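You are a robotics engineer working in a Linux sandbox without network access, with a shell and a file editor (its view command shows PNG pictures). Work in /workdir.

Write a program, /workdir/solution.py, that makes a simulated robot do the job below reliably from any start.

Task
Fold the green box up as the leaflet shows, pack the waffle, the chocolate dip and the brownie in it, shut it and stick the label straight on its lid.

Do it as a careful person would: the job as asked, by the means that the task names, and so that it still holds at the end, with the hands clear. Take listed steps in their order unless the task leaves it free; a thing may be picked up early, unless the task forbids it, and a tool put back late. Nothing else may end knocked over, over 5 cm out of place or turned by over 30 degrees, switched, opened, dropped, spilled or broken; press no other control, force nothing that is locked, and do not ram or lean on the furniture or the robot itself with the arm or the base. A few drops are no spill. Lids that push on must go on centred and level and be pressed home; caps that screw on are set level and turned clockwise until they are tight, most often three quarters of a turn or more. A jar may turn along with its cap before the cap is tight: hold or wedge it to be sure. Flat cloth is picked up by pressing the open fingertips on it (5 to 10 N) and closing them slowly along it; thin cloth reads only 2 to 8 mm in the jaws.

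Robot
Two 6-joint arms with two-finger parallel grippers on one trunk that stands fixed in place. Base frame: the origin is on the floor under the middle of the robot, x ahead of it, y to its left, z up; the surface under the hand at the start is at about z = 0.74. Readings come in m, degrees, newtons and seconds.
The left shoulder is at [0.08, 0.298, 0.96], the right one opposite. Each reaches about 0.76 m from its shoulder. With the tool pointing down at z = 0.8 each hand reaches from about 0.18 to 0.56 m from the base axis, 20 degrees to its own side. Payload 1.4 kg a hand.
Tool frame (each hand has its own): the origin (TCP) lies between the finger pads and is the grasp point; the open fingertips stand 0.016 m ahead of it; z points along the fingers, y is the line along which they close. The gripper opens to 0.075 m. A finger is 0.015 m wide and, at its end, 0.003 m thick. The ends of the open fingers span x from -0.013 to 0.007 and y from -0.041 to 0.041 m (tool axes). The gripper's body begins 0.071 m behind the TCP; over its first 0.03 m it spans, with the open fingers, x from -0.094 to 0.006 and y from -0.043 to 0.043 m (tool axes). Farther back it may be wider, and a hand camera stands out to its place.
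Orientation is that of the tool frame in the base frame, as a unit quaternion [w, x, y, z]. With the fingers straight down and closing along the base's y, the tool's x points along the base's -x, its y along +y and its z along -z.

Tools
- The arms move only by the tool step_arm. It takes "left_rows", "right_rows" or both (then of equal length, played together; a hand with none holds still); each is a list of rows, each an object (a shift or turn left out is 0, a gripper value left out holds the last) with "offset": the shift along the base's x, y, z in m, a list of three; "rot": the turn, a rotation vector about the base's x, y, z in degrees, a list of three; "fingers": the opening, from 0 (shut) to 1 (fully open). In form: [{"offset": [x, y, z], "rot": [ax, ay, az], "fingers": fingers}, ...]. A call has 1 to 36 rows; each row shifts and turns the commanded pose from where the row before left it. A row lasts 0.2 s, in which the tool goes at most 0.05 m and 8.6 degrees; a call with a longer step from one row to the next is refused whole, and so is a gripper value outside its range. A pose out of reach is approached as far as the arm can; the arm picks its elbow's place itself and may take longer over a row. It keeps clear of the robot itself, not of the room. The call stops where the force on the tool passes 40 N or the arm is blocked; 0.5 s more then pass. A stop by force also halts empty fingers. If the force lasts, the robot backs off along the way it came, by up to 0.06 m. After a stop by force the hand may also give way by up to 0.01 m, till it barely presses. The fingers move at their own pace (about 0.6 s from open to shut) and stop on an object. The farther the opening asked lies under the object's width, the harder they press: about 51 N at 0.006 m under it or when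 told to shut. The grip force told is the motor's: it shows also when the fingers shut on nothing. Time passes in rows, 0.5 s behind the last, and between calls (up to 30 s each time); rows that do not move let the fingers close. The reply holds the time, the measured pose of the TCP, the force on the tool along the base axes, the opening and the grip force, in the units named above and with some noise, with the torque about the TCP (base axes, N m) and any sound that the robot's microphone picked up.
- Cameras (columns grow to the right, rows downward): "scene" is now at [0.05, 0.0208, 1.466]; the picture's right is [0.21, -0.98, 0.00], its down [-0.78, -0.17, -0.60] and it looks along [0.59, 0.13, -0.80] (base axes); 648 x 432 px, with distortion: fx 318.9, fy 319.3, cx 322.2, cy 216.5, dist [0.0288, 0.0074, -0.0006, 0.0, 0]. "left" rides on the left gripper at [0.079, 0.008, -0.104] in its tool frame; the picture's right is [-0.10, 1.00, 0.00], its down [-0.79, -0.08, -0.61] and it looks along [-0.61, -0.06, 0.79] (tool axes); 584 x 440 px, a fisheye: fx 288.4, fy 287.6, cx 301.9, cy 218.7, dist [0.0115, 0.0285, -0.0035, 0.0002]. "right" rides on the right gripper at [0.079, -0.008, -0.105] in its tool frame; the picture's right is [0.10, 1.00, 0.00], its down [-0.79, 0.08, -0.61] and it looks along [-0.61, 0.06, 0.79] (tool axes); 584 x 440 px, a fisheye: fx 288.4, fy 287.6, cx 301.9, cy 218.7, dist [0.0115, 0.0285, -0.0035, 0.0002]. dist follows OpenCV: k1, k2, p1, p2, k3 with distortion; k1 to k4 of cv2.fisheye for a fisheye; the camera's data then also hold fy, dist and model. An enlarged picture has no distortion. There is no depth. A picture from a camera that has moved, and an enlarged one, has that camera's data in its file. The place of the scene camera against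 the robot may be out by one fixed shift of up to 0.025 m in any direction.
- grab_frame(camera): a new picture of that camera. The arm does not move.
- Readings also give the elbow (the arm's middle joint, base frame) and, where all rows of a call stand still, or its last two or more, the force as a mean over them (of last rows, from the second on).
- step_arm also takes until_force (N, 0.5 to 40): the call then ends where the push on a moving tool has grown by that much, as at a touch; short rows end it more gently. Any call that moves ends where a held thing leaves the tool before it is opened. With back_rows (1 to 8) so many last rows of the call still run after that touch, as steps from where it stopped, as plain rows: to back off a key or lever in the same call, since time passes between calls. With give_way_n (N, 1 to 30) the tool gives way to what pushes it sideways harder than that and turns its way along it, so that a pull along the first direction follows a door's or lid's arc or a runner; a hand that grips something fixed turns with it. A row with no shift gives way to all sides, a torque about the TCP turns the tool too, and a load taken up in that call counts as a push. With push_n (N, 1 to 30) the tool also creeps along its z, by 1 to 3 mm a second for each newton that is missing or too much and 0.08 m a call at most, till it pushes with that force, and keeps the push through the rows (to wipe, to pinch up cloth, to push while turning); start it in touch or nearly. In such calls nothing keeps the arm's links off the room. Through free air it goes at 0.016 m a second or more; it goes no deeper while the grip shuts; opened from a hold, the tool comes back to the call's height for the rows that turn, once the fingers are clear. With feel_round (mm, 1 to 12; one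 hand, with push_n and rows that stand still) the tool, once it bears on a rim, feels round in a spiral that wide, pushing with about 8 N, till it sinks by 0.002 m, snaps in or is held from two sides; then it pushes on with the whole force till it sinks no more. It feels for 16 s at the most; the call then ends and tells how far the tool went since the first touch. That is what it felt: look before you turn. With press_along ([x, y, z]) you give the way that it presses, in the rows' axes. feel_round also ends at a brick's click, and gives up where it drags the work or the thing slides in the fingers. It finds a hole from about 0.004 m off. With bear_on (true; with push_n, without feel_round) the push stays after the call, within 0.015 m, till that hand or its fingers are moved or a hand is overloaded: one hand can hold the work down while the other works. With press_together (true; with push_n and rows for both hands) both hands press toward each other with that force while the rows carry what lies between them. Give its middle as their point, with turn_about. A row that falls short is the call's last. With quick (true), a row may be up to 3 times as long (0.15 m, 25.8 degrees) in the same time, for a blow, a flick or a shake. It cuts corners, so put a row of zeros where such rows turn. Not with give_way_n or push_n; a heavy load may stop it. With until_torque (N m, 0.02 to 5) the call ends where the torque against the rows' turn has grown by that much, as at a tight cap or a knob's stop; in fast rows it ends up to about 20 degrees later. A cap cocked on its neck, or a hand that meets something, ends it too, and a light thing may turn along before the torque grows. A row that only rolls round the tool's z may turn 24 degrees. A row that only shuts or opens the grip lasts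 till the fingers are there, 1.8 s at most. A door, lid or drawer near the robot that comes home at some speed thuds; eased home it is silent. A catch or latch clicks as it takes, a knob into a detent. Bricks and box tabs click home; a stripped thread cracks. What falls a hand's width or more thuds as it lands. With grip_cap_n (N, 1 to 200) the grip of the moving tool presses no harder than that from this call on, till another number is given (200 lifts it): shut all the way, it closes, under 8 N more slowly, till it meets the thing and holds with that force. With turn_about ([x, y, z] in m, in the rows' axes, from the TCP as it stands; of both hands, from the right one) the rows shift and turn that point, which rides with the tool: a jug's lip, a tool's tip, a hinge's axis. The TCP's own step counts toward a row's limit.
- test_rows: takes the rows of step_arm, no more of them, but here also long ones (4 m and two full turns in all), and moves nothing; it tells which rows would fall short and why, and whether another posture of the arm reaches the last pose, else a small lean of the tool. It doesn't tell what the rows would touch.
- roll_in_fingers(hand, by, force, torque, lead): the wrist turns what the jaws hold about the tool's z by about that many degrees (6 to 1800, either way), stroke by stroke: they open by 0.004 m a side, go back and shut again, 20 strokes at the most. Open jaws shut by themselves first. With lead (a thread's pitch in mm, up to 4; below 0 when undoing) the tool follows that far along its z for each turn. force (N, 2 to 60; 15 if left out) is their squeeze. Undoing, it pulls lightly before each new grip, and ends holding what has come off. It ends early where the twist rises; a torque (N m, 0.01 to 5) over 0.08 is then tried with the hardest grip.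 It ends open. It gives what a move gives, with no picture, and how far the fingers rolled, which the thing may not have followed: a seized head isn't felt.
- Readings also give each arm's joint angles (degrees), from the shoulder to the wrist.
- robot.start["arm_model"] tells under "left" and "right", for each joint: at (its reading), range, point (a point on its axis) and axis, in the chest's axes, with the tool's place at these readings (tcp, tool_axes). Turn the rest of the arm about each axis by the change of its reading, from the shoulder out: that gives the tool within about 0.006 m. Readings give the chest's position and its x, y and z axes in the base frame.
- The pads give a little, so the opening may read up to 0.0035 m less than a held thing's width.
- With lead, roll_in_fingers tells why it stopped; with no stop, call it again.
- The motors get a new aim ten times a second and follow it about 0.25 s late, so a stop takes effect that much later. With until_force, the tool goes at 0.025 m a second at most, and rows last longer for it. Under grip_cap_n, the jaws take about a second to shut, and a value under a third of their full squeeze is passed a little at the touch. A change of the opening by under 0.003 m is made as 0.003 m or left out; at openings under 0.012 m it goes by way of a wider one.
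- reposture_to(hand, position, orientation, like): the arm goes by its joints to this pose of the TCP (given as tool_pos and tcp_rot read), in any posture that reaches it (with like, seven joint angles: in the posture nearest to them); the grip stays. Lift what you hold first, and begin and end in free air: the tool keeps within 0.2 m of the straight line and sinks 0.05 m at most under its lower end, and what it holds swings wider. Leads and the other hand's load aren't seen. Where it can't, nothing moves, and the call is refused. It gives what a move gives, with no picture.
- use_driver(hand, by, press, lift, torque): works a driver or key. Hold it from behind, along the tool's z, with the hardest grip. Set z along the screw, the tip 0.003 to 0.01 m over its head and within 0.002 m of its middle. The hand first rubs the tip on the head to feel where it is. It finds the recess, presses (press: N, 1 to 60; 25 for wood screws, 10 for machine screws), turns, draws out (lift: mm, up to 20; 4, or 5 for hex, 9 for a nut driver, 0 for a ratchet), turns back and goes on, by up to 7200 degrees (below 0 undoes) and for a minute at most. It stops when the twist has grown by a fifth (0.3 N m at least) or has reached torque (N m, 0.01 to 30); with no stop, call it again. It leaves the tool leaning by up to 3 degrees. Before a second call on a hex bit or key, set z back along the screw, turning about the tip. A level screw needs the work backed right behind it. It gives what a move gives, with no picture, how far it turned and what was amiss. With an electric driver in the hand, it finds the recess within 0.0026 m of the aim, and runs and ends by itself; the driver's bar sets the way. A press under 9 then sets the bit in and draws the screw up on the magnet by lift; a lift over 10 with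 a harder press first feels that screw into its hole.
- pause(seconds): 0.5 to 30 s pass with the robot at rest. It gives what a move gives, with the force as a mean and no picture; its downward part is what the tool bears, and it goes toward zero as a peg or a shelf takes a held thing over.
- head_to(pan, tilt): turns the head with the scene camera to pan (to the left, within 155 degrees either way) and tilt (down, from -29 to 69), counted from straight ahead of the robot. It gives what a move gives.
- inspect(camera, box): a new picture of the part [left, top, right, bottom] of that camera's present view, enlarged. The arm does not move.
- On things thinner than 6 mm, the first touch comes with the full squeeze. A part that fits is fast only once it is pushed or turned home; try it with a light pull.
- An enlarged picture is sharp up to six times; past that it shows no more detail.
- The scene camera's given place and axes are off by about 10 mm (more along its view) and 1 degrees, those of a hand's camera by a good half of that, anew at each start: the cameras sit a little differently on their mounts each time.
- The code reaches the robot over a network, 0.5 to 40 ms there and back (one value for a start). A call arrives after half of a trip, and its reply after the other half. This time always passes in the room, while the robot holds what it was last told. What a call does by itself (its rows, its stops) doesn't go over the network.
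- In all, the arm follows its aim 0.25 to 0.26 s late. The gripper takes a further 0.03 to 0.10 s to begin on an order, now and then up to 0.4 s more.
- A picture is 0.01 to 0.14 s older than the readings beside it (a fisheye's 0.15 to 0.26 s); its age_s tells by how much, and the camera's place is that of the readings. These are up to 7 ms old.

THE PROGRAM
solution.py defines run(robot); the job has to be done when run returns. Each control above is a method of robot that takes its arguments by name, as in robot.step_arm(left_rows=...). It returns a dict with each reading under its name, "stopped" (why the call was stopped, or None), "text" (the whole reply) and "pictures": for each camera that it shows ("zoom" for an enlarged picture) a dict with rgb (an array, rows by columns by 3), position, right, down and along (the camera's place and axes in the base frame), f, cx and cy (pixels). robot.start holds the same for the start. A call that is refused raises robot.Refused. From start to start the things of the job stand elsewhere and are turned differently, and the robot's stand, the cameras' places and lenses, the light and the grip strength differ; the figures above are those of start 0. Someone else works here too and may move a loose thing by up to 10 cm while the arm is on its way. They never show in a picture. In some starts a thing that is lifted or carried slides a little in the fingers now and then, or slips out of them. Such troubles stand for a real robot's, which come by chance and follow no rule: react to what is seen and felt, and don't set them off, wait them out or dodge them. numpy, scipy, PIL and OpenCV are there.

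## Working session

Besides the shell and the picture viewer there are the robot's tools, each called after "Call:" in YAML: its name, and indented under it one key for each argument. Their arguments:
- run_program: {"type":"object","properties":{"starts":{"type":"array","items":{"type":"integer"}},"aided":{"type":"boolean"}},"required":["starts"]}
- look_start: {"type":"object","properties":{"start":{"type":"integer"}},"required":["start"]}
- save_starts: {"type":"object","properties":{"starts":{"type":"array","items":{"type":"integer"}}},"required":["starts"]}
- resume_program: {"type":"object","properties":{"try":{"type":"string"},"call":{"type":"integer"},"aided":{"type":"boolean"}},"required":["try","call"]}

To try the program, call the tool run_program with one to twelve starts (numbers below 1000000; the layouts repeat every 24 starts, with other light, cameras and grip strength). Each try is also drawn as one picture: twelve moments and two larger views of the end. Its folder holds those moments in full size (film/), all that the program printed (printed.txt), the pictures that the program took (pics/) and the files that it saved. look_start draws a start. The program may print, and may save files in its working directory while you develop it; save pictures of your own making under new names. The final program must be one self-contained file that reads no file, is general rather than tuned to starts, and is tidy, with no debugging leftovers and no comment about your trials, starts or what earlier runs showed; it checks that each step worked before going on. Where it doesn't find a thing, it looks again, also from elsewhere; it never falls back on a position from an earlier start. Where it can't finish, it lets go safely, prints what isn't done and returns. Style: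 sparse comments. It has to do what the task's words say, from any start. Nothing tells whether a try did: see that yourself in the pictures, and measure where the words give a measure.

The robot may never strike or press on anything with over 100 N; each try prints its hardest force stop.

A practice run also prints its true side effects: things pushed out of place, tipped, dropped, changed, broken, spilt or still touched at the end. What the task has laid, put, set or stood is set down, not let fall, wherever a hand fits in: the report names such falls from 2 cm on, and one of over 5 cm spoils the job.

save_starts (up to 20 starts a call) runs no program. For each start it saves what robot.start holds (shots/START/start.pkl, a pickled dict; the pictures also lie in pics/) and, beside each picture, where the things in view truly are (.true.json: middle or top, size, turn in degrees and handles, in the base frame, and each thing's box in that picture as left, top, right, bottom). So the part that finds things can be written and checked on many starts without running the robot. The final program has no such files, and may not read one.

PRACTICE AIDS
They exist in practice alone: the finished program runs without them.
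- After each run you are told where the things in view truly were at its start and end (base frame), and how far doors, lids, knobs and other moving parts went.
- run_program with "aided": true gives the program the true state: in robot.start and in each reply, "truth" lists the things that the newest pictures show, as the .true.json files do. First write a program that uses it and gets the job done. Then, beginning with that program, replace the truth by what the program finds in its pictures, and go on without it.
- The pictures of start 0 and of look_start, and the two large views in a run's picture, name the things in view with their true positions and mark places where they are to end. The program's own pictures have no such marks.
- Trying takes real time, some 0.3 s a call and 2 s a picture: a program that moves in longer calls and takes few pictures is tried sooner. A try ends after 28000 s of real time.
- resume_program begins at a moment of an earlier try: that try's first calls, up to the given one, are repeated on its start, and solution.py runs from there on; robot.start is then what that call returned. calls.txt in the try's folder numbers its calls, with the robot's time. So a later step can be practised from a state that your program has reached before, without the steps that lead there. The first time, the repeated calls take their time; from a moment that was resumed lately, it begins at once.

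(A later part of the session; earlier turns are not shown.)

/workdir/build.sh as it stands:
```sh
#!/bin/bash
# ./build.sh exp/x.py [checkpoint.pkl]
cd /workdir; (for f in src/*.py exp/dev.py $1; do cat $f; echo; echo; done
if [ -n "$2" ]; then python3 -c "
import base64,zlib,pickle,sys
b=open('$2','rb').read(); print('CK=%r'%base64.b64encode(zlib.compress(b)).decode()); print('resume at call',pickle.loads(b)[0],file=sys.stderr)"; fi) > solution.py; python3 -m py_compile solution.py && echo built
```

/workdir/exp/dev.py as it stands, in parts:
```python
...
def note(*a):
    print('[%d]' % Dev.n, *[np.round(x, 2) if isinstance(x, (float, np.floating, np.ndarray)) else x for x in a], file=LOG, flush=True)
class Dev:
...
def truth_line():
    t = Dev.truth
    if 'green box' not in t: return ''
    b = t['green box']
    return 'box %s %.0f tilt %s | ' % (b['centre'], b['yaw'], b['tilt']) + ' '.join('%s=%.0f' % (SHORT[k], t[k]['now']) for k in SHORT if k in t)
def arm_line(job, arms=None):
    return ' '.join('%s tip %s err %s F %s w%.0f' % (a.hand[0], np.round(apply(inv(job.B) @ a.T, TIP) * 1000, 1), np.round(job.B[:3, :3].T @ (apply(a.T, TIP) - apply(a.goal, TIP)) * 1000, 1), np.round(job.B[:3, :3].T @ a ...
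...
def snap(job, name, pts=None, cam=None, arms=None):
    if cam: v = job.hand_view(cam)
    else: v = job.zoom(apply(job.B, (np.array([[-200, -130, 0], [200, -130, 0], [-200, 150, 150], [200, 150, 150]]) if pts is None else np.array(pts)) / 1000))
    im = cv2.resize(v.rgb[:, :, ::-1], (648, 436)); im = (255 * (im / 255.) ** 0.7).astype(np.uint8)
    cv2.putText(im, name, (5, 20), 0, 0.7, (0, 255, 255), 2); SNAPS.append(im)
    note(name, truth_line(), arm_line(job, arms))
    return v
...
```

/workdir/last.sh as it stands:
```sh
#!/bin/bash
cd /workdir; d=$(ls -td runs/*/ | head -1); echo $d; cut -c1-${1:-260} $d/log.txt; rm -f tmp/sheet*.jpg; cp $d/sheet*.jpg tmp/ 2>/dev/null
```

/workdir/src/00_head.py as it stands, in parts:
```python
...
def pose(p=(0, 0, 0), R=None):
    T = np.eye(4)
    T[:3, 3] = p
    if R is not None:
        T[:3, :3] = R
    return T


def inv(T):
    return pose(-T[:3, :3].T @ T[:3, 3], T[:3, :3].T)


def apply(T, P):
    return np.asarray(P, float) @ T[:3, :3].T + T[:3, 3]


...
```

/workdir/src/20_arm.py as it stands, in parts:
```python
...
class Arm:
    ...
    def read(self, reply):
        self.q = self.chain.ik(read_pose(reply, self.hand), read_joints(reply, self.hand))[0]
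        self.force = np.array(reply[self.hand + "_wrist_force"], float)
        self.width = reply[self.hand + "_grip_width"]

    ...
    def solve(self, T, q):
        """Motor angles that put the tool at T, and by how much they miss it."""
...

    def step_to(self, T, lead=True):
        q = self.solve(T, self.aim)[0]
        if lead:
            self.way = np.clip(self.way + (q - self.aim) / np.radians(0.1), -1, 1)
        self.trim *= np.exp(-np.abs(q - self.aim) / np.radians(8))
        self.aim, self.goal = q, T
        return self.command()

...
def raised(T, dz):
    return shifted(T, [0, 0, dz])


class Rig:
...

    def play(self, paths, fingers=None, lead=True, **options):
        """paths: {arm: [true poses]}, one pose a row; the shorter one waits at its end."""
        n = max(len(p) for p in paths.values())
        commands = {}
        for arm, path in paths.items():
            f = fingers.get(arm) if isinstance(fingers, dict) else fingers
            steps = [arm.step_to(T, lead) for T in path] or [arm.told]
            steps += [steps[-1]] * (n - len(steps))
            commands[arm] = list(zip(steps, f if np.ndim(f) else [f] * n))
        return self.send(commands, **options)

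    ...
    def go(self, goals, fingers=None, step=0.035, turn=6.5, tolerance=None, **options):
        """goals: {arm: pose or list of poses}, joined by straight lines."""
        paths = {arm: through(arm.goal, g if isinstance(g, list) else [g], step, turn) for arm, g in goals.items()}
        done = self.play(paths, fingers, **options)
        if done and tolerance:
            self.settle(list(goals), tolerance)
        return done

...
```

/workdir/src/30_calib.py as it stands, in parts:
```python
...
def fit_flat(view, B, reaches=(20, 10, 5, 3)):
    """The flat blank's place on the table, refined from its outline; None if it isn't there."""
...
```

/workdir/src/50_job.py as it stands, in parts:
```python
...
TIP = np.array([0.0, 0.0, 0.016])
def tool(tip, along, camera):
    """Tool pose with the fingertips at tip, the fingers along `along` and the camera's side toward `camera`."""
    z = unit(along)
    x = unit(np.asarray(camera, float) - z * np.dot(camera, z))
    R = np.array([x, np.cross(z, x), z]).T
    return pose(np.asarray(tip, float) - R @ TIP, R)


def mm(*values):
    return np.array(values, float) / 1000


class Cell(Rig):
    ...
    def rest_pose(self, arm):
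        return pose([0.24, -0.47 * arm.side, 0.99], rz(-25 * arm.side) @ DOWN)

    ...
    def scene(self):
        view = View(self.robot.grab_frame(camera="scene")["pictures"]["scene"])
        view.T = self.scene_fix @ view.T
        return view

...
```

Call:
resume_program:
  try: "runs/007_start0"
  call: 68
  aided: true

```text
start 0: the program ran to its end; ended at 257 s after 46 calls; force stops 0; side effects: waffle box right side is still touched; picture: runs/009_start0/film.png
truly, at the start (base frame, m): green box middle [0.432, 0.085, 0.741], turned -76.0 degrees; waffle middle [0.457, 0.403, 0.749], turned 129.0 degrees; green box inside top [0.435, 0.086, 0.743], turned -76.0 degrees; chocolate dip middle [0.32, 0.573, 0.748], turned -28.0 degrees; brownie middle [0.336, 0.398, 0.748], turned 170.0 degrees; label middle [0.402, -0.283, 0.815], turned -84.0 degrees; label feeder middle [0.439, -0.279, 0.777], turned -84.0 degrees; green box left inner wall middle [0.379, 0.29, 0.741], turned to 0.0 degrees (shut 90.0, open 0.0); green box left front ear middle [0.309, 0.185, 0.741], turned to -0.0 degrees (shut 90.0, open 0.0); green box left wall top middle [0.388, 0.255, 0.741], turned to 0.0 degrees (shut 90.0, open 0.0); green box left outer wall middle [0.397, 0.219, 0.741], turned to 0.0 degrees (shut 90.0, open 0.0); green box left back ear middle [0.491, 0.233, 0.741], turned to 0.0 degrees (shut 90.0, open 0.0); green box front wall middle [0.339, 0.062, 0.741], turned to 0.0 degrees (shut 90.0, open 0.0); green box right inner wall middle [0.485, -0.119, 0.741], turned to 0.0 degrees (shut 90.0, open 0.0); green box back wall middle [0.524, 0.109, 0.741], turned to -0.0 degrees (shut 90.0, open 0.0); green box right front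 ear middle [0.372, -0.062, 0.741], turned to -0.0 degrees (shut 90.0, open 0.0)
truly, at the end (base frame, m): green box middle [0.41, 0.029, 0.741], turned -85.0 degrees; waffle middle [0.457, 0.403, 0.749], turned 129.0 degrees; green box inside top [0.414, 0.029, 0.743], turned -85.0 degrees; chocolate dip middle [0.32, 0.573, 0.748], turned -28.0 degrees; brownie middle [0.336, 0.398, 0.748], turned 170.0 degrees; label middle [0.402, -0.283, 0.815], turned -84.0 degrees; green box right outer wall middle [0.422, -0.108, 0.741], turned to -0.0 degrees (shut 90.0, open 0.0); green box right wall top middle [0.425, -0.145, 0.741], turned to 0.1 degrees (shut 90.0, open 0.0); green box right back ear middle [0.515, -0.09, 0.742], turned to 0.0 degrees (shut 90.0, open 0.0); green box right inner wall middle [0.428, -0.182, 0.742], turned to -0.0 degrees (shut 90.0, open 0.0); green box front wall middle [0.315, 0.021, 0.742], turned to 0.0 degrees (shut 90.0, open 0.0); green box left front ear middle [0.305, 0.148, 0.742], turned to 0.0 degrees (shut 90.0, open 0.0); green box right front ear middle [0.327, -0.106, 0.742], turned to 0.0 degrees (shut 90.0, open 0.0); green box back wall middle [0.505, 0.037, 0.741], turned to 0.0 degrees (shut 90.0, open 0.0); green box right lid wing middle [0.609, -0.072, 0.742], turned to 0.0 degrees (shut 90.0, open 0.0); green box left outer wall middle [0.398, 0.166, 0.741], turned to -0.0 degrees (shut 90.0, open 0.0)
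truly, parts that move: green box left inner wall turns from 90 (shut) to 0 (open) degrees: 0 at the start, 0 to 0 on the way, 0 at the end; green box left front ear turns from 90 (shut) to 0 (open) degrees: -0 at the start, -0 to -0 on the way, 0 at the end; green box left wall top turns from 90 (shut) to 0 (open) degrees: 0 at the start, 0 to 0.1 on the way, 0.1 at the end; green box left outer wall turns from 90 (shut) to 0 (open) degrees: 0 at the start, 0 to 0 on the way, -0 at the end; green box left back ear turns from 90 (shut) to 0 (open) degrees: 0 at the start, 0 to 0 on the way, 0 at the end; green box front wall turns from 90 (shut) to 0 (open) degrees: 0 at the start, 0 to 0 on the way, 0 at the end; green box right inner wall turns from 90 (shut) to 0 (open) degrees: 0 at the start, 0 to 0 on the way, -0 at the end; green box back wall turns from 90 (shut) to 0 (open) degrees: -0 at the start, -0 to -0 on the way, 0 at the end
```

```bash
cd /workdir; ./last.sh
```

```text
runs/009_start0/
[78] l tip [ -48.  -140.5   -2.2] err [ -3.  -21.5   1.8] F [-2. -8.  7.] w0
[80] 45 box [0.41, 0.028, 0.742] -85 tilt 0 | F=0 B=-0 feL=0 oL=-0 tL=0 feR=0 beR=0 oR=-0 tR=0 iR=0 wR=0 l tip [ -43.1 -108.7   34.7] err [ 1.9 -3.8 -3.5] F [-0. -0. -2.] w0
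[82] 90 box [0.41, 0.028, 0.741] -85 tilt 0 | F=0 B=-0 feL=0 oL=-0 tL=0 feR=0 beR=0 oR=-0 tR=0 iR=0 wR=0 l tip [-43.2 -65.5  47.5] err [ 1.8 -0.9 -0.5] F [-2. -2.  1.] w0
[84] rel box [0.41, 0.028, 0.741] -85 tilt 0 | F=0 B=0 feL=0 oL=-0 feR=0 beR=0 oR=-0 tR=0 iR=0 wR=0 l tip [ -47.1 -150.2   45.9] err [-2.1 -0.2 -2.1] F [ 3.  2. -2.] w0
[86] box [0.41, 0.029, 0.741] -85 tilt 0 | F=0 B=0 feL=0 feR=0 beR=0 oR=-0 tR=0 iR=0 wR=0
[88] 110 box [0.41, 0.029, 0.741] -85 tilt 0 | F=0 B=0 feL=0 oL=-0 tL=0 feR=0 beR=0 oR=-0 tR=0 iR=0 l tip [-43.6 -48.8  45.9] err [ 1.4 -0.8 -0.2] F [-3. -3.  1.] w0
[90] rel box [0.41, 0.029, 0.741] -85 tilt 0 | F=0 B=0 feL=0 oL=-0 feR=0 beR=0 oR=-0 tR=0 iR=0 wR=0
[92] 10s box [0.41, 0.029, 0.741] -85 tilt 0 | F=0 B=0 feL=0 oL=-0 feR=0 beR=0 oR=-0 tR=0 iR=0 wR=0
[94] 130 box [0.41, 0.029, 0.741] -85 tilt 0 | F=0 B=0 feL=0 oL=-0 tL=0 feR=0 beR=0 oR=-0 tR=0 iR=0 l tip [-45.2 -35.2  38.3] err [-0.2 -2.2 -0.4] F [-2. -1.  1.] w0
[96] rel box [0.41, 0.029, 0.741] -85 tilt 0 | F=0 B=0 feL=0 oL=-0 feR=0 beR=0 oR=-0 tR=0 iR=0 wR=0
[98] 10s box [0.41, 0.029, 0.741] -85 tilt 0 | F=0 B=0 feL=0 oL=-0 feR=0 beR=0 oR=-0 tR=0 iR=0 wR=0
[100] 150 box [0.41, 0.029, 0.741] -85 tilt 0 | F=0 B=0 feL=0 oL=-0 tL=0 feR=0 beR=0 oR=-0 tR=0 iR=0 l tip [-44.8 -24.4  25.6] err [ 0.2 -2.8 -1. ] F [-2. -3.  2.] w0
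[102] rel box [0.41, 0.029, 0.741] -85 tilt 0 | F=0 B=0 feL=0 oL=-0 feR=0 beR=0 oR=-0 tR=0 iR=0 wR=0
[104] 10s box [0.41, 0.029, 0.741] -85 tilt 0 | F=0 B=0 feL=0 oL=-0 feR=0 beR=0 oR=-0 tR=0 iR=0 wR=0
[106] 170 box [0.41, 0.029, 0.741] -85 tilt 0 | F=0 B=0 feL=0 oL=-0 tL=0 feR=0 beR=0 oR=-0 tR=0 iR=0 l tip [-44.3 -16.7  11.1] err [ 0.7 -1.8 -0.2] F [-2. -2.  1.] w0
[108] rel box [0.41, 0.029, 0.741] -85 tilt 0 | F=0 B=0 feL=0 oL=-0 feR=0 beR=0 oR=-0 tR=0 iR=0 wR=0
[110] 10s box [0.41, 0.029, 0.741] -85 tilt 0 | F=0 B=0 feL=0 oL=-0 feR=0 beR=0 oR=-0 tR=0 iR=0 wR=0
[111] end box [0.41, 0.029, 0.741] -85 tilt 0 | F=0 B=0 feL=0 oL=-0 feR=0 beR=0 oR=-0 tR=0 iR=0 wR=0 l tip [ -49.2 -140.8   44.3] err [-4.2 -0.8 -3.7] F [ 2.  1. -0.] w0
[114] 70s box [0.41, 0.029, 0.741] -85 tilt 0 | F=0 B=0 feL=0 oL=-0 feR=0 beR=0 oR=-0 tR=0 iR=-0 wR=0
```

View /workdir/tmp/sheet0.jpg

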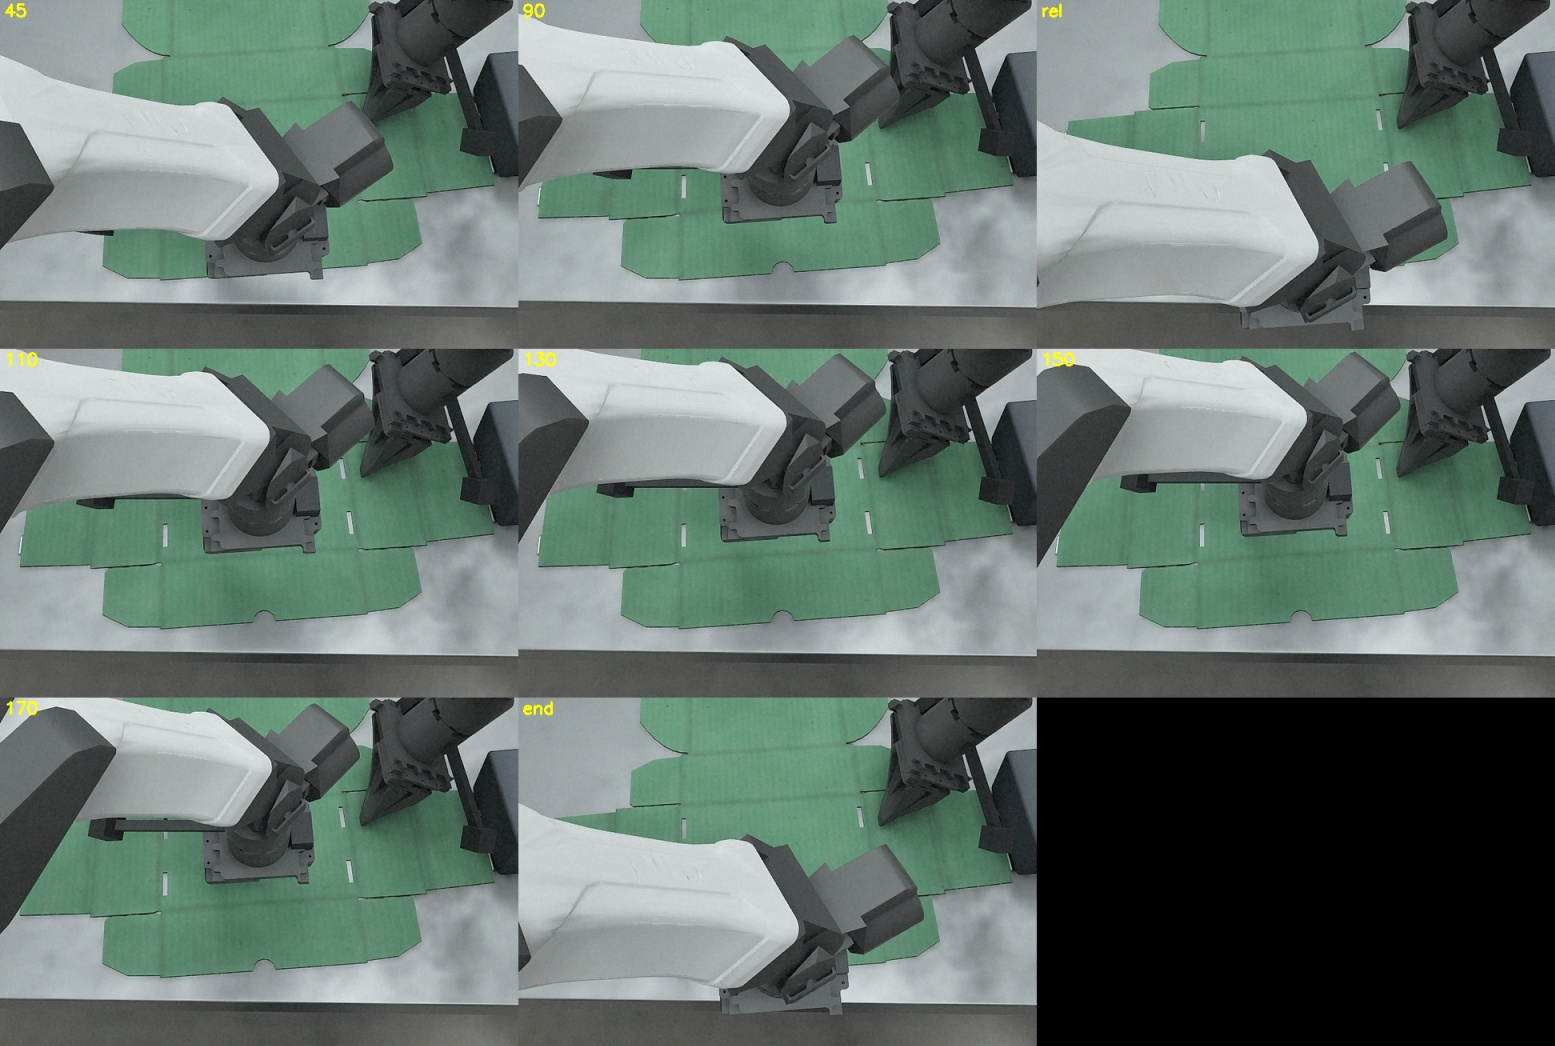

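```bash
cd /workdir; cat > exp/e4.py <<'EOF'
def experiment(j):
    L,R=j.arms; B=j.B
    box=[[-170,-160,0],[170,-160,0],[-170,60,120],[170,60,120]]
    j.go({R:raised(R.goal,0.04)})
    H=B@tool(mm(118,20,20),[-0.6,0,-1],[0,-1,0])
    j.go({R:[H]},0.0,tolerance=0.002); j.go({R:raised(H,-0.036)},step=0.01)
    def G(v,z,t=5):
        T=tool(mm(-45,v,z),[0,np.sin(np.radians(t)),-np.cos(np.radians(t))],[-1,0,0])
        return B@T@pose([0,0.0375*np.sign(T[1,1]),0])
    def A(a,r,t=5): a=np.radians(a); return G(-61.6-r*np.cos(a),r*np.sin(a),t)
    j.go({L:[G(-133,70),G(-133,6)]},1.0,tolerance=0.001); note(arm_line(j,[L]))
    j.go({L:G(-133,-4)},step=0.004); note(arm_line(j,[L]))
    j.go({L:G(-119,-1.5)},step=0.003); note(arm_line(j,[L]))
    j.go({L:[A(15,57),A(30,56),A(45,55)]},step=0.004); snap(j,'45',box,arms=[L])
    if Dev.truth['front wall']['now']<10: return
    j.go({L:[A(60,50),A(75,48),A(90,48)]},step=0.005); snap(j,'90',box,arms=[L])
    j.go({L:[G(-140,30)]},step=0.01); snap(j,'rel',box,arms=[L]); j.robot.pause(seconds=10); j.scene(); note(truth_line())
    for amax in (110,130,150,170):
        j.go({L:[G(-135,20)]+[A(a,48) for a in range(45,amax,10)]+[A(amax,48)]},step=0.012); snap(j,str(amax),box,arms=[L])
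        j.go({L:[A(a,50) for a in range(amax,80,-15)]+[G(-135,20)]},step=0.012); j.scene(); note('rel',truth_line()); j.robot.pause(seconds=10); j.scene(); note('10s',truth_line())
    snap(j,'end',box,arms=[L])
    j.robot.pause(seconds=30); j.robot.pause(seconds=30); j.scene(); note('70s',truth_line())
EOF
./build.sh exp/e4.py runs/007_start0/ck_held.pkl; sed -i "s/' '.join('%s=%.0f' % (SHORT\[k\], t\[k\]\['now'\]) for k in SHORT if k in t)/' '.join('%s=%.0f' % (SHORT[k], t[k]['now']) for k in SHORT if k in t and abs(t[k]['now'])>0.5)/" exp/dev.py; ./build.sh exp/e4.py runs/007_start0/ck_held.pkl
```

```text
built
builtresume at call 68
resume at call 68
```

Call:
resume_program:
  try: "runs/007_start0"
  call: 68
  aided: true

```text
start 0: the program ran to its end; ended at 107 s after 13 calls; force stops 0; side effects: waffle box right side is still touched; picture: runs/010_start0/film.png
truly, at the start (base frame, m): green box middle [0.432, 0.085, 0.741], turned -76.0 degrees; waffle middle [0.457, 0.403, 0.749], turned 129.0 degrees; green box inside top [0.435, 0.086, 0.743], turned -76.0 degrees; chocolate dip middle [0.32, 0.573, 0.748], turned -28.0 degrees; brownie middle [0.336, 0.398, 0.748], turned 170.0 degrees; label middle [0.402, -0.283, 0.815], turned -84.0 degrees; label feeder middle [0.439, -0.279, 0.777], turned -84.0 degrees; green box left inner wall middle [0.379, 0.29, 0.741], turned to 0.0 degrees (shut 90.0, open 0.0); green box left front ear middle [0.309, 0.185, 0.741], turned to -0.0 degrees (shut 90.0, open 0.0); green box left wall top middle [0.388, 0.255, 0.741], turned to 0.0 degrees (shut 90.0, open 0.0); green box left outer wall middle [0.397, 0.219, 0.741], turned to 0.0 degrees (shut 90.0, open 0.0); green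 box left back ear middle [0.491, 0.233, 0.741], turned to 0.0 degrees (shut 90.0, open 0.0); green box front wall middle [0.339, 0.062, 0.741], turned to 0.0 degrees (shut 90.0, open 0.0); green box right inner wall middle [0.485, -0.119, 0.741], turned to 0.0 degrees (shut 90.0, open 0.0); green box back wall middle [0.524, 0.109, 0.741], turned to -0.0 degrees (shut 90.0, open 0.0); green box right front ear middle [0.372, -0.062, 0.741], turned to -0.0 degrees (shut 90.0, open 0.0)
truly, at the end (base frame, m): green box middle [0.412, 0.033, 0.741], turned -86.0 degrees; waffle middle [0.457, 0.403, 0.749], turned 129.0 degrees; green box inside top [0.416, 0.033, 0.743], turned -86.0 degrees; chocolate dip middle [0.32, 0.573, 0.748], turned -28.0 degrees; brownie middle [0.336, 0.398, 0.748], turned 170.0 degrees; label middle [0.402, -0.283, 0.815], turned -84.0 degrees; green box right outer wall middle [0.421, -0.104, 0.741], turned to -0.0 degrees (shut 90.0, open 0.0); green box right wall top middle [0.424, -0.142, 0.742], turned to 0.1 degrees (shut 90.0, open 0.0); green box right back ear middle [0.515, -0.088, 0.742], turned to 0.0 degrees (shut 90.0, open 0.0); green box front wall middle [0.317, 0.027, 0.742], turned to 0.0 degrees (shut 90.0, open 0.0); green box right inner wall middle [0.426, -0.178, 0.742], turned to 0.0 degrees (shut 90.0, open 0.0); green box left front ear middle [0.31, 0.154, 0.742], turned to 0.0 degrees (shut 90.0, open 0.0); green box right front ear middle [0.327, -0.101, 0.742], turned to 0.0 degrees (shut 90.0, open 0.0); green box left outer wall middle [0.403, 0.17, 0.741], turned to -0.0 degrees (shut 90.0, open 0.0); green box back wall middle [0.508, 0.039, 0.741], turned to -0.0 degrees (shut 90.0, open 0.0); green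 box right lid wing middle [0.61, -0.071, 0.742], turned to 0.0 degrees (shut 90.0, open 0.0)
truly, parts that move: green box left inner wall turns from 90 (shut) to 0 (open) degrees: 0 at the start, 0 to 0 on the way, 0 at the end; green box left front ear turns from 90 (shut) to 0 (open) degrees: -0 at the start, -0 to -0 on the way, 0 at the end; green box left wall top turns from 90 (shut) to 0 (open) degrees: 0 at the start, 0 to 0.1 on the way, 0.1 at the end; green box left outer wall turns from 90 (shut) to 0 (open) degrees: 0 at the start, 0 to 0 on the way, -0 at the end; green box left back ear turns from 90 (shut) to 0 (open) degrees: 0 at the start, 0 to 0 on the way, 0 at the end; green box front wall turns from 90 (shut) to 0 (open) degrees: 0 at the start, 0 to 0 on the way, 0 at the end; green box right inner wall turns from 90 (shut) to 0 (open) degrees: 0 at the start, 0 to 0 on the way, 0 at the end; green box back wall turns from 90 (shut) to 0 (open) degrees: -0 at the start, -0 to -0 on the way, -0 at the end
```

```bash
cd /workdir; ./last.sh
```

```text
runs/010_start0/
[77] l tip [-45.7 -97.    9.4] err [-0.7 -1.3  0.2] F [-0. -0.  2.] w74
[78] l tip [-46.1 -97.4   0.2] err [-1.1 -1.8  0.9] F [ 1. -1.  3.] w74
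[79] l tip [-44.5 -86.4   2.8] err [ 0.5 -4.8  1.1] F [-3. -2.  1.] w74
[81] 45 box [0.412, 0.033, 0.741] -86 tilt 0 |  l tip [-42.7 -65.2  40.5] err [ 2.3 -2.1 -1.7] F [ 1.  1. -2.] w74
```

```bash
cd /workdir; cat > exp/e4.py <<'EOF'
def experiment(j):
    L,R=j.arms; B=j.B
    box=[[-170,-160,0],[170,-160,0],[-170,60,120],[170,60,120]]
    j.go({R:raised(R.goal,0.04)})
    H=B@tool(mm(40,85,20),[-0.6,-0.3,-1],[0,-1,0])
    j.go({R:[H]},0.0,tolerance=0.002); j.go({R:raised(H,-0.036)},step=0.01)
    j.go({L:j.rest_pose(L)}); j.B=B=fit_flat(j.scene(),B)
    def G(v,z,t=5):
        T=tool(mm(20,v,z),[0,np.sin(np.radians(t)),-np.cos(np.radians(t))],[-1,0,0])
        return B@T@pose([0,0.0375*np.sign(T[1,1]),0])
    def A(a,r,t=5): a=np.radians(a); return G(-61.6-r*np.cos(a),r*np.sin(a),t)
    def at(): return np.round((apply(inv(B)@L.T,TIP)-apply(inv(B)@G(0,0),TIP))*1000,1)
    j.go({L:[G(-133,70),G(-133,6)]},1.0,tolerance=0.001); note(at())
    j.go({L:G(-133,-6)},step=0.004); note(at(),L.force); z0=at()[2]
    j.go({L:G(-119,z0-1.5)},step=0.003); note(at(),L.force)
    j.go({L:[A(15,57),A(30,56),A(45,55)]},step=0.004); snap(j,'45',box,arms=[L]); note(at())
    if Dev.truth['front wall']['now']<10: return
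    j.go({L:[A(60,50),A(75,48),A(90,48)]},step=0.005); snap(j,'90',box,arms=[L])
    j.go({L:[G(-140,30)]},step=0.01); snap(j,'rel',box,arms=[L]); j.robot.pause(seconds=10); j.scene(); note(truth_line())
    for amax in (110,130,150):
        j.go({L:[G(-135,20)]+[A(a,48) for a in range(45,amax,10)]+[A(amax,48)]},step=0.012); snap(j,str(amax),box,arms=[L])
        j.go({L:[A(a,50) for a in range(amax,80,-15)]+[G(-135,20)]},step=0.012); j.scene(); note('rel',truth_line()); j.robot.pause(seconds=10); j.scene(); note('10s',truth_line())
    snap(j,'end',box,arms=[L])
    j.robot.pause(seconds=30); j.robot.pause(seconds=30); j.scene(); note('70s',truth_line())
EOF
./build.sh exp/e4.py runs/007_start0/ck_held.pkl
```

```text
builtresume at call 68
```

Call:
resume_program:
  try: "runs/007_start0"
  call: 68
  aided: true

```text
start 0: the program ran to its end; ended at 117 s after 18 calls; force stops 0; side effects: waffle box is still touched; picture: runs/011_start0/film.png
truly, at the start (base frame, m): green box middle [0.432, 0.085, 0.741], turned -76.0 degrees; waffle middle [0.457, 0.403, 0.749], turned 129.0 degrees; green box inside top [0.435, 0.086, 0.743], turned -76.0 degrees; chocolate dip middle [0.32, 0.573, 0.748], turned -28.0 degrees; brownie middle [0.336, 0.398, 0.748], turned 170.0 degrees; label middle [0.402, -0.283, 0.815], turned -84.0 degrees; label feeder middle [0.439, -0.279, 0.777], turned -84.0 degrees; green box left inner wall middle [0.379, 0.29, 0.741], turned to 0.0 degrees (shut 90.0, open 0.0); green box left front ear middle [0.309, 0.185, 0.741], turned to -0.0 degrees (shut 90.0, open 0.0); green box left wall top middle [0.388, 0.255, 0.741], turned to 0.0 degrees (shut 90.0, open 0.0); green box left outer wall middle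 [0.397, 0.219, 0.741], turned to 0.0 degrees (shut 90.0, open 0.0); green box left back ear middle [0.491, 0.233, 0.741], turned to 0.0 degrees (shut 90.0, open 0.0); green box front wall middle [0.339, 0.062, 0.741], turned to 0.0 degrees (shut 90.0, open 0.0); green box right inner wall middle [0.485, -0.119, 0.741], turned to 0.0 degrees (shut 90.0, open 0.0); green box back wall middle [0.524, 0.109, 0.741], turned to -0.0 degrees (shut 90.0, open 0.0); green box right front ear middle [0.372, -0.062, 0.741], turned to -0.0 degrees (shut 90.0, open 0.0)
truly, at the end (base frame, m): green box middle [0.408, 0.028, 0.742], turned -84.0 degrees; waffle middle [0.457, 0.403, 0.749], turned 129.0 degrees; green box inside top [0.412, 0.028, 0.743], turned -84.0 degrees; chocolate dip middle [0.32, 0.573, 0.748], turned -28.0 degrees; brownie middle [0.336, 0.398, 0.748], turned 170.0 degrees; green box back wall middle [0.503, 0.037, 0.741], turned to 0.0 degrees (shut 90.0, open 0.0); green box right back ear middle [0.514, -0.09, 0.742], turned to 0.0 degrees (shut 90.0, open 0.0); green box right outer wall middle [0.421, -0.109, 0.741], turned to -0.0 degrees (shut 90.0, open 0.0); green box right wall top middle [0.425, -0.146, 0.742], turned to 0.1 degrees (shut 90.0, open 0.0); green box right lid wing middle [0.608, -0.071, 0.742], turned to 0.0 degrees (shut 90.0, open 0.0); green box lid middle [0.596, 0.046, 0.741], turned to -0.0 degrees (shut 90.0, open 0.0); green box right inner wall middle [0.428, -0.183, 0.742], turned to 0.0 degrees (shut 90.0, open 0.0); green box front wall middle [0.313, 0.018, 0.742], turned to 0.0 degrees (shut 90.0, open 0.0); green box right front ear middle [0.326, -0.108, 0.742], turned to 0.0 degrees (shut 90.0, open 0.0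); green box left front ear middle [0.301, 0.145, 0.742], turned to 0.0 degrees (shut 90.0, open 0.0); green box left back ear middle [0.489, 0.164, 0.742], turned to 0.0 degrees (shut 90.0, open 0.0)
truly, parts that move: green box left inner wall turns from 90 (shut) to 0 (open) degrees: 0 at the start, 0 to 0 on the way, 0 at the end; green box left front ear turns from 90 (shut) to 0 (open) degrees: -0 at the start, -0 to -0 on the way, 0 at the end; green box left wall top turns from 90 (shut) to 0 (open) degrees: 0 at the start, 0 to 0 on the way, 0 at the end; green box left outer wall turns from 90 (shut) to 0 (open) degrees: 0 at the start, 0 to 0 on the way, -0 at the end; green box left back ear turns from 90 (shut) to 0 (open) degrees: 0 at the start, 0 to 0 on the way, 0 at the end; green box front wall turns from 90 (shut) to 0 (open) degrees: 0 at the start, 0 to 0 on the way, 0 at the end; green box right inner wall turns from 90 (shut) to 0 (open) degrees: 0 at the start, 0 to 0 on the way, 0 at the end; green box back wall turns from 90 (shut) to 0 (open) degrees: -0 at the start, -0 to -0 on the way, 0 at the end
```

```bash
cd /workdir; ./last.sh
```

```text
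runs/011_start0/
[78] TEXT ['left hand out of reach, approached as far as the arm can: row 17 (row 17: the arm would meet the other arm; short by 0.018 m and 5.0 degrees)']
[79] TEXT ['left hand out of reach, approached as far as the arm can: row 1 (row 1: the arm would meet the other arm; short by 0.017 m and 3.0 degrees)']
[80] TEXT ['left hand out of reach, approached as far as the arm can: row 1 (row 1: the arm would meet the other arm; short by 0.014 m and 2.0 degrees)']
[82] [ -47.1 -132.7   86.5]
[83] [ -54.  -136.3   76.5] [-0.5 -0.3  1.7]
[84] [ -57.2 -121.5  159.9] [-0.2 -0.5 -1. ]
[86] 45 box [0.408, 0.028, 0.742] -84 tilt 0 |  l tip [-36.9 -64.9 140. ] err [-56.9  -1.8  97.9] F [-1. -2. -1.] w74
[86] [ -56.9 -102.2  136.8]
```

```bash
cd /workdir; sed -i 's/H=B@tool(mm(40,85,20),\[-0.6,-0.3,-1\],\[0,-1,0\])/H=B@tool(mm(40,40,20),[-1.1,-0.5,-1],[0,-1,0])/; s/T=tool(mm(20,v,z),\[0,/T=tool(mm(-25,v,z),[0.35,/' exp/e4.py; ./build.sh exp/e4.py runs/007_start0/ck_held.pkl
```

```text
builtresume at call 68
```

Call:
resume_program:
  try: "runs/007_start0"
  call: 68
  aided: true

```text
start 0: the program ran to its end; ended at 110 s after 17 calls; force stops 0; side effects: waffle box is still touched; picture: runs/012_start0/film.png
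truly, at the start (base frame, m): green box middle [0.432, 0.085, 0.741], turned -76.0 degrees; waffle middle [0.457, 0.403, 0.749], turned 129.0 degrees; green box inside top [0.435, 0.086, 0.743], turned -76.0 degrees; chocolate dip middle [0.32, 0.573, 0.748], turned -28.0 degrees; brownie middle [0.336, 0.398, 0.748], turned 170.0 degrees; label middle [0.402, -0.283, 0.815], turned -84.0 degrees; label feeder middle [0.439, -0.279, 0.777], turned -84.0 degrees; green box left inner wall middle [0.379, 0.29, 0.741], turned to 0.0 degrees (shut 90.0, open 0.0); green box left front ear middle [0.309, 0.185, 0.741], turned to -0.0 degrees (shut 90.0, open 0.0); green box left wall top middle [0.388, 0.255, 0.741], turned to 0.0 degrees (shut 90.0, open 0.0); green box left outer wall middle [0.397, 0.219, 0.741], turned to 0.0 degrees (shut 90.0, open 0.0); green box left back ear middle [0.491, 0.233, 0.741], turned to 0.0 degrees (shut 90.0, open 0.0); green box front wall middle [0.339, 0.062, 0.741], turned to 0.0 degrees (shut 90.0, open 0.0); green box right inner wall middle [0.485, -0.119, 0.741], turned to 0.0 degrees (shut 90.0, open 0.0); green box back wall middle [0.524, 0.109, 0.741], turned to -0.0 degrees (shut 90.0, open 0.0); green box right front ear middle [0.372, -0.062, 0.741], turned to -0.0 degrees (shut 90.0, open 0.0)
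truly, at the end (base frame, m): green box middle [0.407, 0.028, 0.741], turned -85.0 degrees; waffle middle [0.457, 0.403, 0.749], turned 129.0 degrees; green box inside top [0.411, 0.029, 0.743], turned -85.0 degrees; chocolate dip middle [0.32, 0.573, 0.748], turned -28.0 degrees; brownie middle [0.336, 0.398, 0.748], turned 170.0 degrees; green box front wall middle [0.312, 0.02, 0.742], turned to 1.3 degrees (shut 90.0, open 0.0); green box back wall middle [0.503, 0.037, 0.742], turned to 0.0 degrees (shut 90.0, open 0.0); green box right outer wall middle [0.42, -0.109, 0.742], turned to 0.0 degrees (shut 90.0, open 0.0); green box right back ear middle [0.513, -0.09, 0.742], turned to 0.0 degrees (shut 90.0, open 0.0); green box left front ear middle [0.302, 0.147, 0.742], turned to 0.0 degrees (shut 90.0, open 0.0); green box right wall top middle [0.423, -0.146, 0.742], turned to 0.1 degrees (shut 90.0, open 0.0); green box left outer wall middle [0.395, 0.165, 0.742], turned to 0.0 degrees (shut 90.0, open 0.0); green box right front ear middle [0.325, -0.107, 0.742], turned to 0.0 degrees (shut 90.0, open 0.0); green box lid middle [0.596, 0.046, 0.742], turned to -0.0 degrees (shut 90.0, open 0.0); green box right inner wall middle [0.427, -0.182, 0.742], turned to 0.0 degrees (shut 90.0, open 0.0); green box right lid wing middle [0.607, -0.071, 0.742], turned to 0.0 degrees (shut 90.0, open 0.0)
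truly, parts that move: green box left inner wall turns from 90 (shut) to 0 (open) degrees: 0 at the start, 0 to 0 on the way, 0 at the end; green box left front ear turns from 90 (shut) to 0 (open) degrees: -0 at the start, -0 to -0 on the way, 0 at the end; green box left wall top turns from 90 (shut) to 0 (open) degrees: 0 at the start, 0 to 0 on the way, 0 at the end; green box left outer wall turns from 90 (shut) to 0 (open) degrees: 0 at the start, 0 to 0 on the way, 0 at the end; green box left back ear turns from 90 (shut) to 0 (open) degrees: 0 at the start, 0 to 0 on the way, 0 at the end; green box front wall turns from 90 (shut) to 0 (open) degrees: 0 at the start, 0 to 1.3 on the way, 1.3 at the end; green box right inner wall turns from 90 (shut) to 0 (open) degrees: 0 at the start, 0 to 0 on the way, 0 at the end; green box back wall turns from 90 (shut) to 0 (open) degrees: -0 at the start, -0 to -0 on the way, 0 at the end
```

```bash
cd /workdir; ./last.sh
```

```text
runs/012_start0/
[81] [   0.5 -133.5    5.5]
[82] [  -2.  -135.8   -1.3] [-1.2  1.5  9.9]
[83] [  -1.5 -133.7   -2.4] [-5.1  1.7  3.9]
[85] 45 box [0.407, 0.028, 0.741] -85 tilt 0 | F=1 l tip [-22.5 -66.3  40.1] err [ 2.5 -3.2 -2.1] F [ 0. -0. -2.] w74
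[85] [   2.5 -103.7   36.8]
```

```bash
cd /workdir; python3 - <<'EOF'
s=open('src/20_arm.py').read()
s=s.replace("""    def step_to(self, T, lead=True):
        q = self.solve(T, self.aim)[0]
        if lead:
            self.way = np.clip(self.way + (q - self.aim) / np.radians(0.1), -1, 1)
""","""    def step_to(self, T, ease=2.0):
        q = self.solve(T, self.aim)[0]
        self.way = np.clip(self.way + np.clip((q - self.aim) / np.radians(0.1), -ease, ease), -1, 1)
""").replace("lead=True, **options","ease=2.0, **options").replace("arm.step_to(T, lead)","arm.step_to(T, ease)")
open('src/20_arm.py','w').write(s)
s=open('exp/e4.py').read()
s=s.replace("[0.35,","[0.15,")
s=s.replace("j.go({L:G(-133,-6)},step=0.004)","j.go({L:G(-133,-3)},step=0.002)")
s=s.replace("j.go({L:G(-119,z0-1.5)},step=0.003); note(at(),L.force)","""j.go({L:G(-113,z0-1)},step=0.002,ease=0.25); note(at(),L.force)
    for k in range(5):
        j.go({L:G(-113,z0-1+2*(k+1))},step=0.0006,ease=0.15); note(k,at(),L.force,truth_line())""")
s=s.replace("j.go({L:[A(15,57),A(30,56),A(45,55)]},step=0.004)","j.go({L:[A(20,55),A(30,55),A(45,55)]},step=0.003,ease=0.3)")
open('exp/e4.py','w').write(s)
EOF
./build.sh exp/e4.py runs/007_start0/ck_held.pkl
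```

```text
builtresume at call 68
```

Call:
resume_program:
  try: "runs/007_start0"
  call: 68
  aided: true

```text
start 0: the program ran to its end; ended at 119 s after 23 calls; force stops 0; side effects: waffle box is still touched; picture: runs/013_start0/film.png
truly, at the start (base frame, m): green box middle [0.432, 0.085, 0.741], turned -76.0 degrees; waffle middle [0.457, 0.403, 0.749], turned 129.0 degrees; green box inside top [0.435, 0.086, 0.743], turned -76.0 degrees; chocolate dip middle [0.32, 0.573, 0.748], turned -28.0 degrees; brownie middle [0.336, 0.398, 0.748], turned 170.0 degrees; label middle [0.402, -0.283, 0.815], turned -84.0 degrees; label feeder middle [0.439, -0.279, 0.777], turned -84.0 degrees; green box left inner wall middle [0.379, 0.29, 0.741], turned to 0.0 degrees (shut 90.0, open 0.0); green box left front ear middle [0.309, 0.185, 0.741], turned to -0.0 degrees (shut 90.0, open 0.0); green box left wall top middle [0.388, 0.255, 0.741], turned to 0.0 degrees (shut 90.0, open 0.0); green box left outer wall middle [0.397, 0.219, 0.741], turned to 0.0 degrees (shut 90.0, open 0.0); green box left back ear middle [0.491, 0.233, 0.741], turned to 0.0 degrees (shut 90.0, open 0.0); green box front wall middle [0.339, 0.062, 0.741], turned to 0.0 degrees (shut 90.0, open 0.0); green box right inner wall middle [0.485, -0.119, 0.741], turned to 0.0 degrees (shut 90.0, open 0.0); green box back wall middle [0.524, 0.109, 0.741], turned to -0.0 degrees (shut 90.0, open 0.0); green box right front ear middle [0.372, -0.062, 0.741], turned to -0.0 degrees (shut 90.0, open 0.0)
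truly, at the end (base frame, m): green box middle [0.41, 0.029, 0.741], turned -86.0 degrees; waffle middle [0.457, 0.403, 0.749], turned 129.0 degrees; green box inside top [0.414, 0.03, 0.743], turned -86.0 degrees; chocolate dip middle [0.32, 0.573, 0.748], turned -28.0 degrees; brownie middle [0.336, 0.398, 0.748], turned 170.0 degrees; green box front wall middle [0.315, 0.022, 0.742], turned to 1.0 degrees (shut 90.0, open 0.0); green box back wall middle [0.505, 0.037, 0.741], turned to -0.0 degrees (shut 90.0, open 0.0); green box right outer wall middle [0.42, -0.108, 0.742], turned to 0.0 degrees (shut 90.0, open 0.0); green box right back ear middle [0.513, -0.091, 0.742], turned to 0.0 degrees (shut 90.0, open 0.0); green box left front ear middle [0.306, 0.15, 0.742], turned to 0.0 degrees (shut 90.0, open 0.0); green box right wall top middle [0.423, -0.145, 0.742], turned to 0.1 degrees (shut 90.0, open 0.0); green box left outer wall middle [0.399, 0.167, 0.742], turned to 0.0 degrees (shut 90.0, open 0.0); green box right front ear middle [0.325, -0.105, 0.742], turned to -0.0 degrees (shut 90.0, open 0.0); green box lid middle [0.599, 0.043, 0.742], turned to 0.0 degrees (shut 90.0, open 0.0); green box right inner wall middle [0.425, -0.182, 0.742], turned to 0.0 degrees (shut 90.0, open 0.0); green box right lid wing middle [0.608, -0.074, 0.742], turned to 0.0 degrees (shut 90.0, open 0.0)
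truly, parts that move: green box left inner wall turns from 90 (shut) to 0 (open) degrees: 0 at the start, 0 to 0 on the way, 0 at the end; green box left front ear turns from 90 (shut) to 0 (open) degrees: -0 at the start, -0 to -0 on the way, 0 at the end; green box left wall top turns from 90 (shut) to 0 (open) degrees: 0 at the start, 0 to 0 on the way, 0 at the end; green box left outer wall turns from 90 (shut) to 0 (open) degrees: 0 at the start, 0 to 0 on the way, 0 at the end; green box left back ear turns from 90 (shut) to 0 (open) degrees: 0 at the start, 0 to 0 on the way, 0 at the end; green box front wall turns from 90 (shut) to 0 (open) degrees: 0 at the start, 0 to 2.3 on the way, 1 at the end; green box right inner wall turns from 90 (shut) to 0 (open) degrees: 0 at the start, 0 to 0 on the way, 0 at the end; green box back wall turns from 90 (shut) to 0 (open) degrees: -0 at the start, -0 to 0.6 on the way, -0 at the end
```

```bash
cd /workdir; ./last.sh
```

```text
runs/013_start0/
[82] [  -1.8 -134.8    4.9]
[83] [  -1.3 -134.9   -1.8] [-0.3 -0.5  2. ]
[84] [  -2.6 -128.3   -3.5] [-5.7  1.7  2.4]
[85] 0 [  -3.5 -127.3   -3.4] [-3.5  1.2 -1. ] box [0.409, 0.029, 0.742] -85 tilt 0 | 
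[86] 1 [  -3.8 -127.1   -3.1] [-1.6 -0.3 -1.6] box [0.409, 0.029, 0.742] -85 tilt 0 | 
[87] 2 [  -4.  -126.7   -2.7] [-2.3 -0.3 -2. ] box [0.409, 0.029, 0.742] -86 tilt 0 | F=1
[88] 3 [  -4.4 -126.3   -0. ] [-1.1 -0.2 -3.1] box [0.409, 0.029, 0.742] -86 tilt 0 | F=2
[89] 4 [  -4.2 -126.2    1.3] [-2.1  0.3 -3.3] box [0.409, 0.029, 0.742] -86 tilt 1 | F=2 B=1
[91] 45 box [0.41, 0.029, 0.741] -86 tilt 0 | F=1 l tip [-21.9 -66.1  40.2] err [ 3.1 -3.  -2. ] F [ 0. -1. -2.] w74
[91] [   3.1 -103.5   36.9]
```

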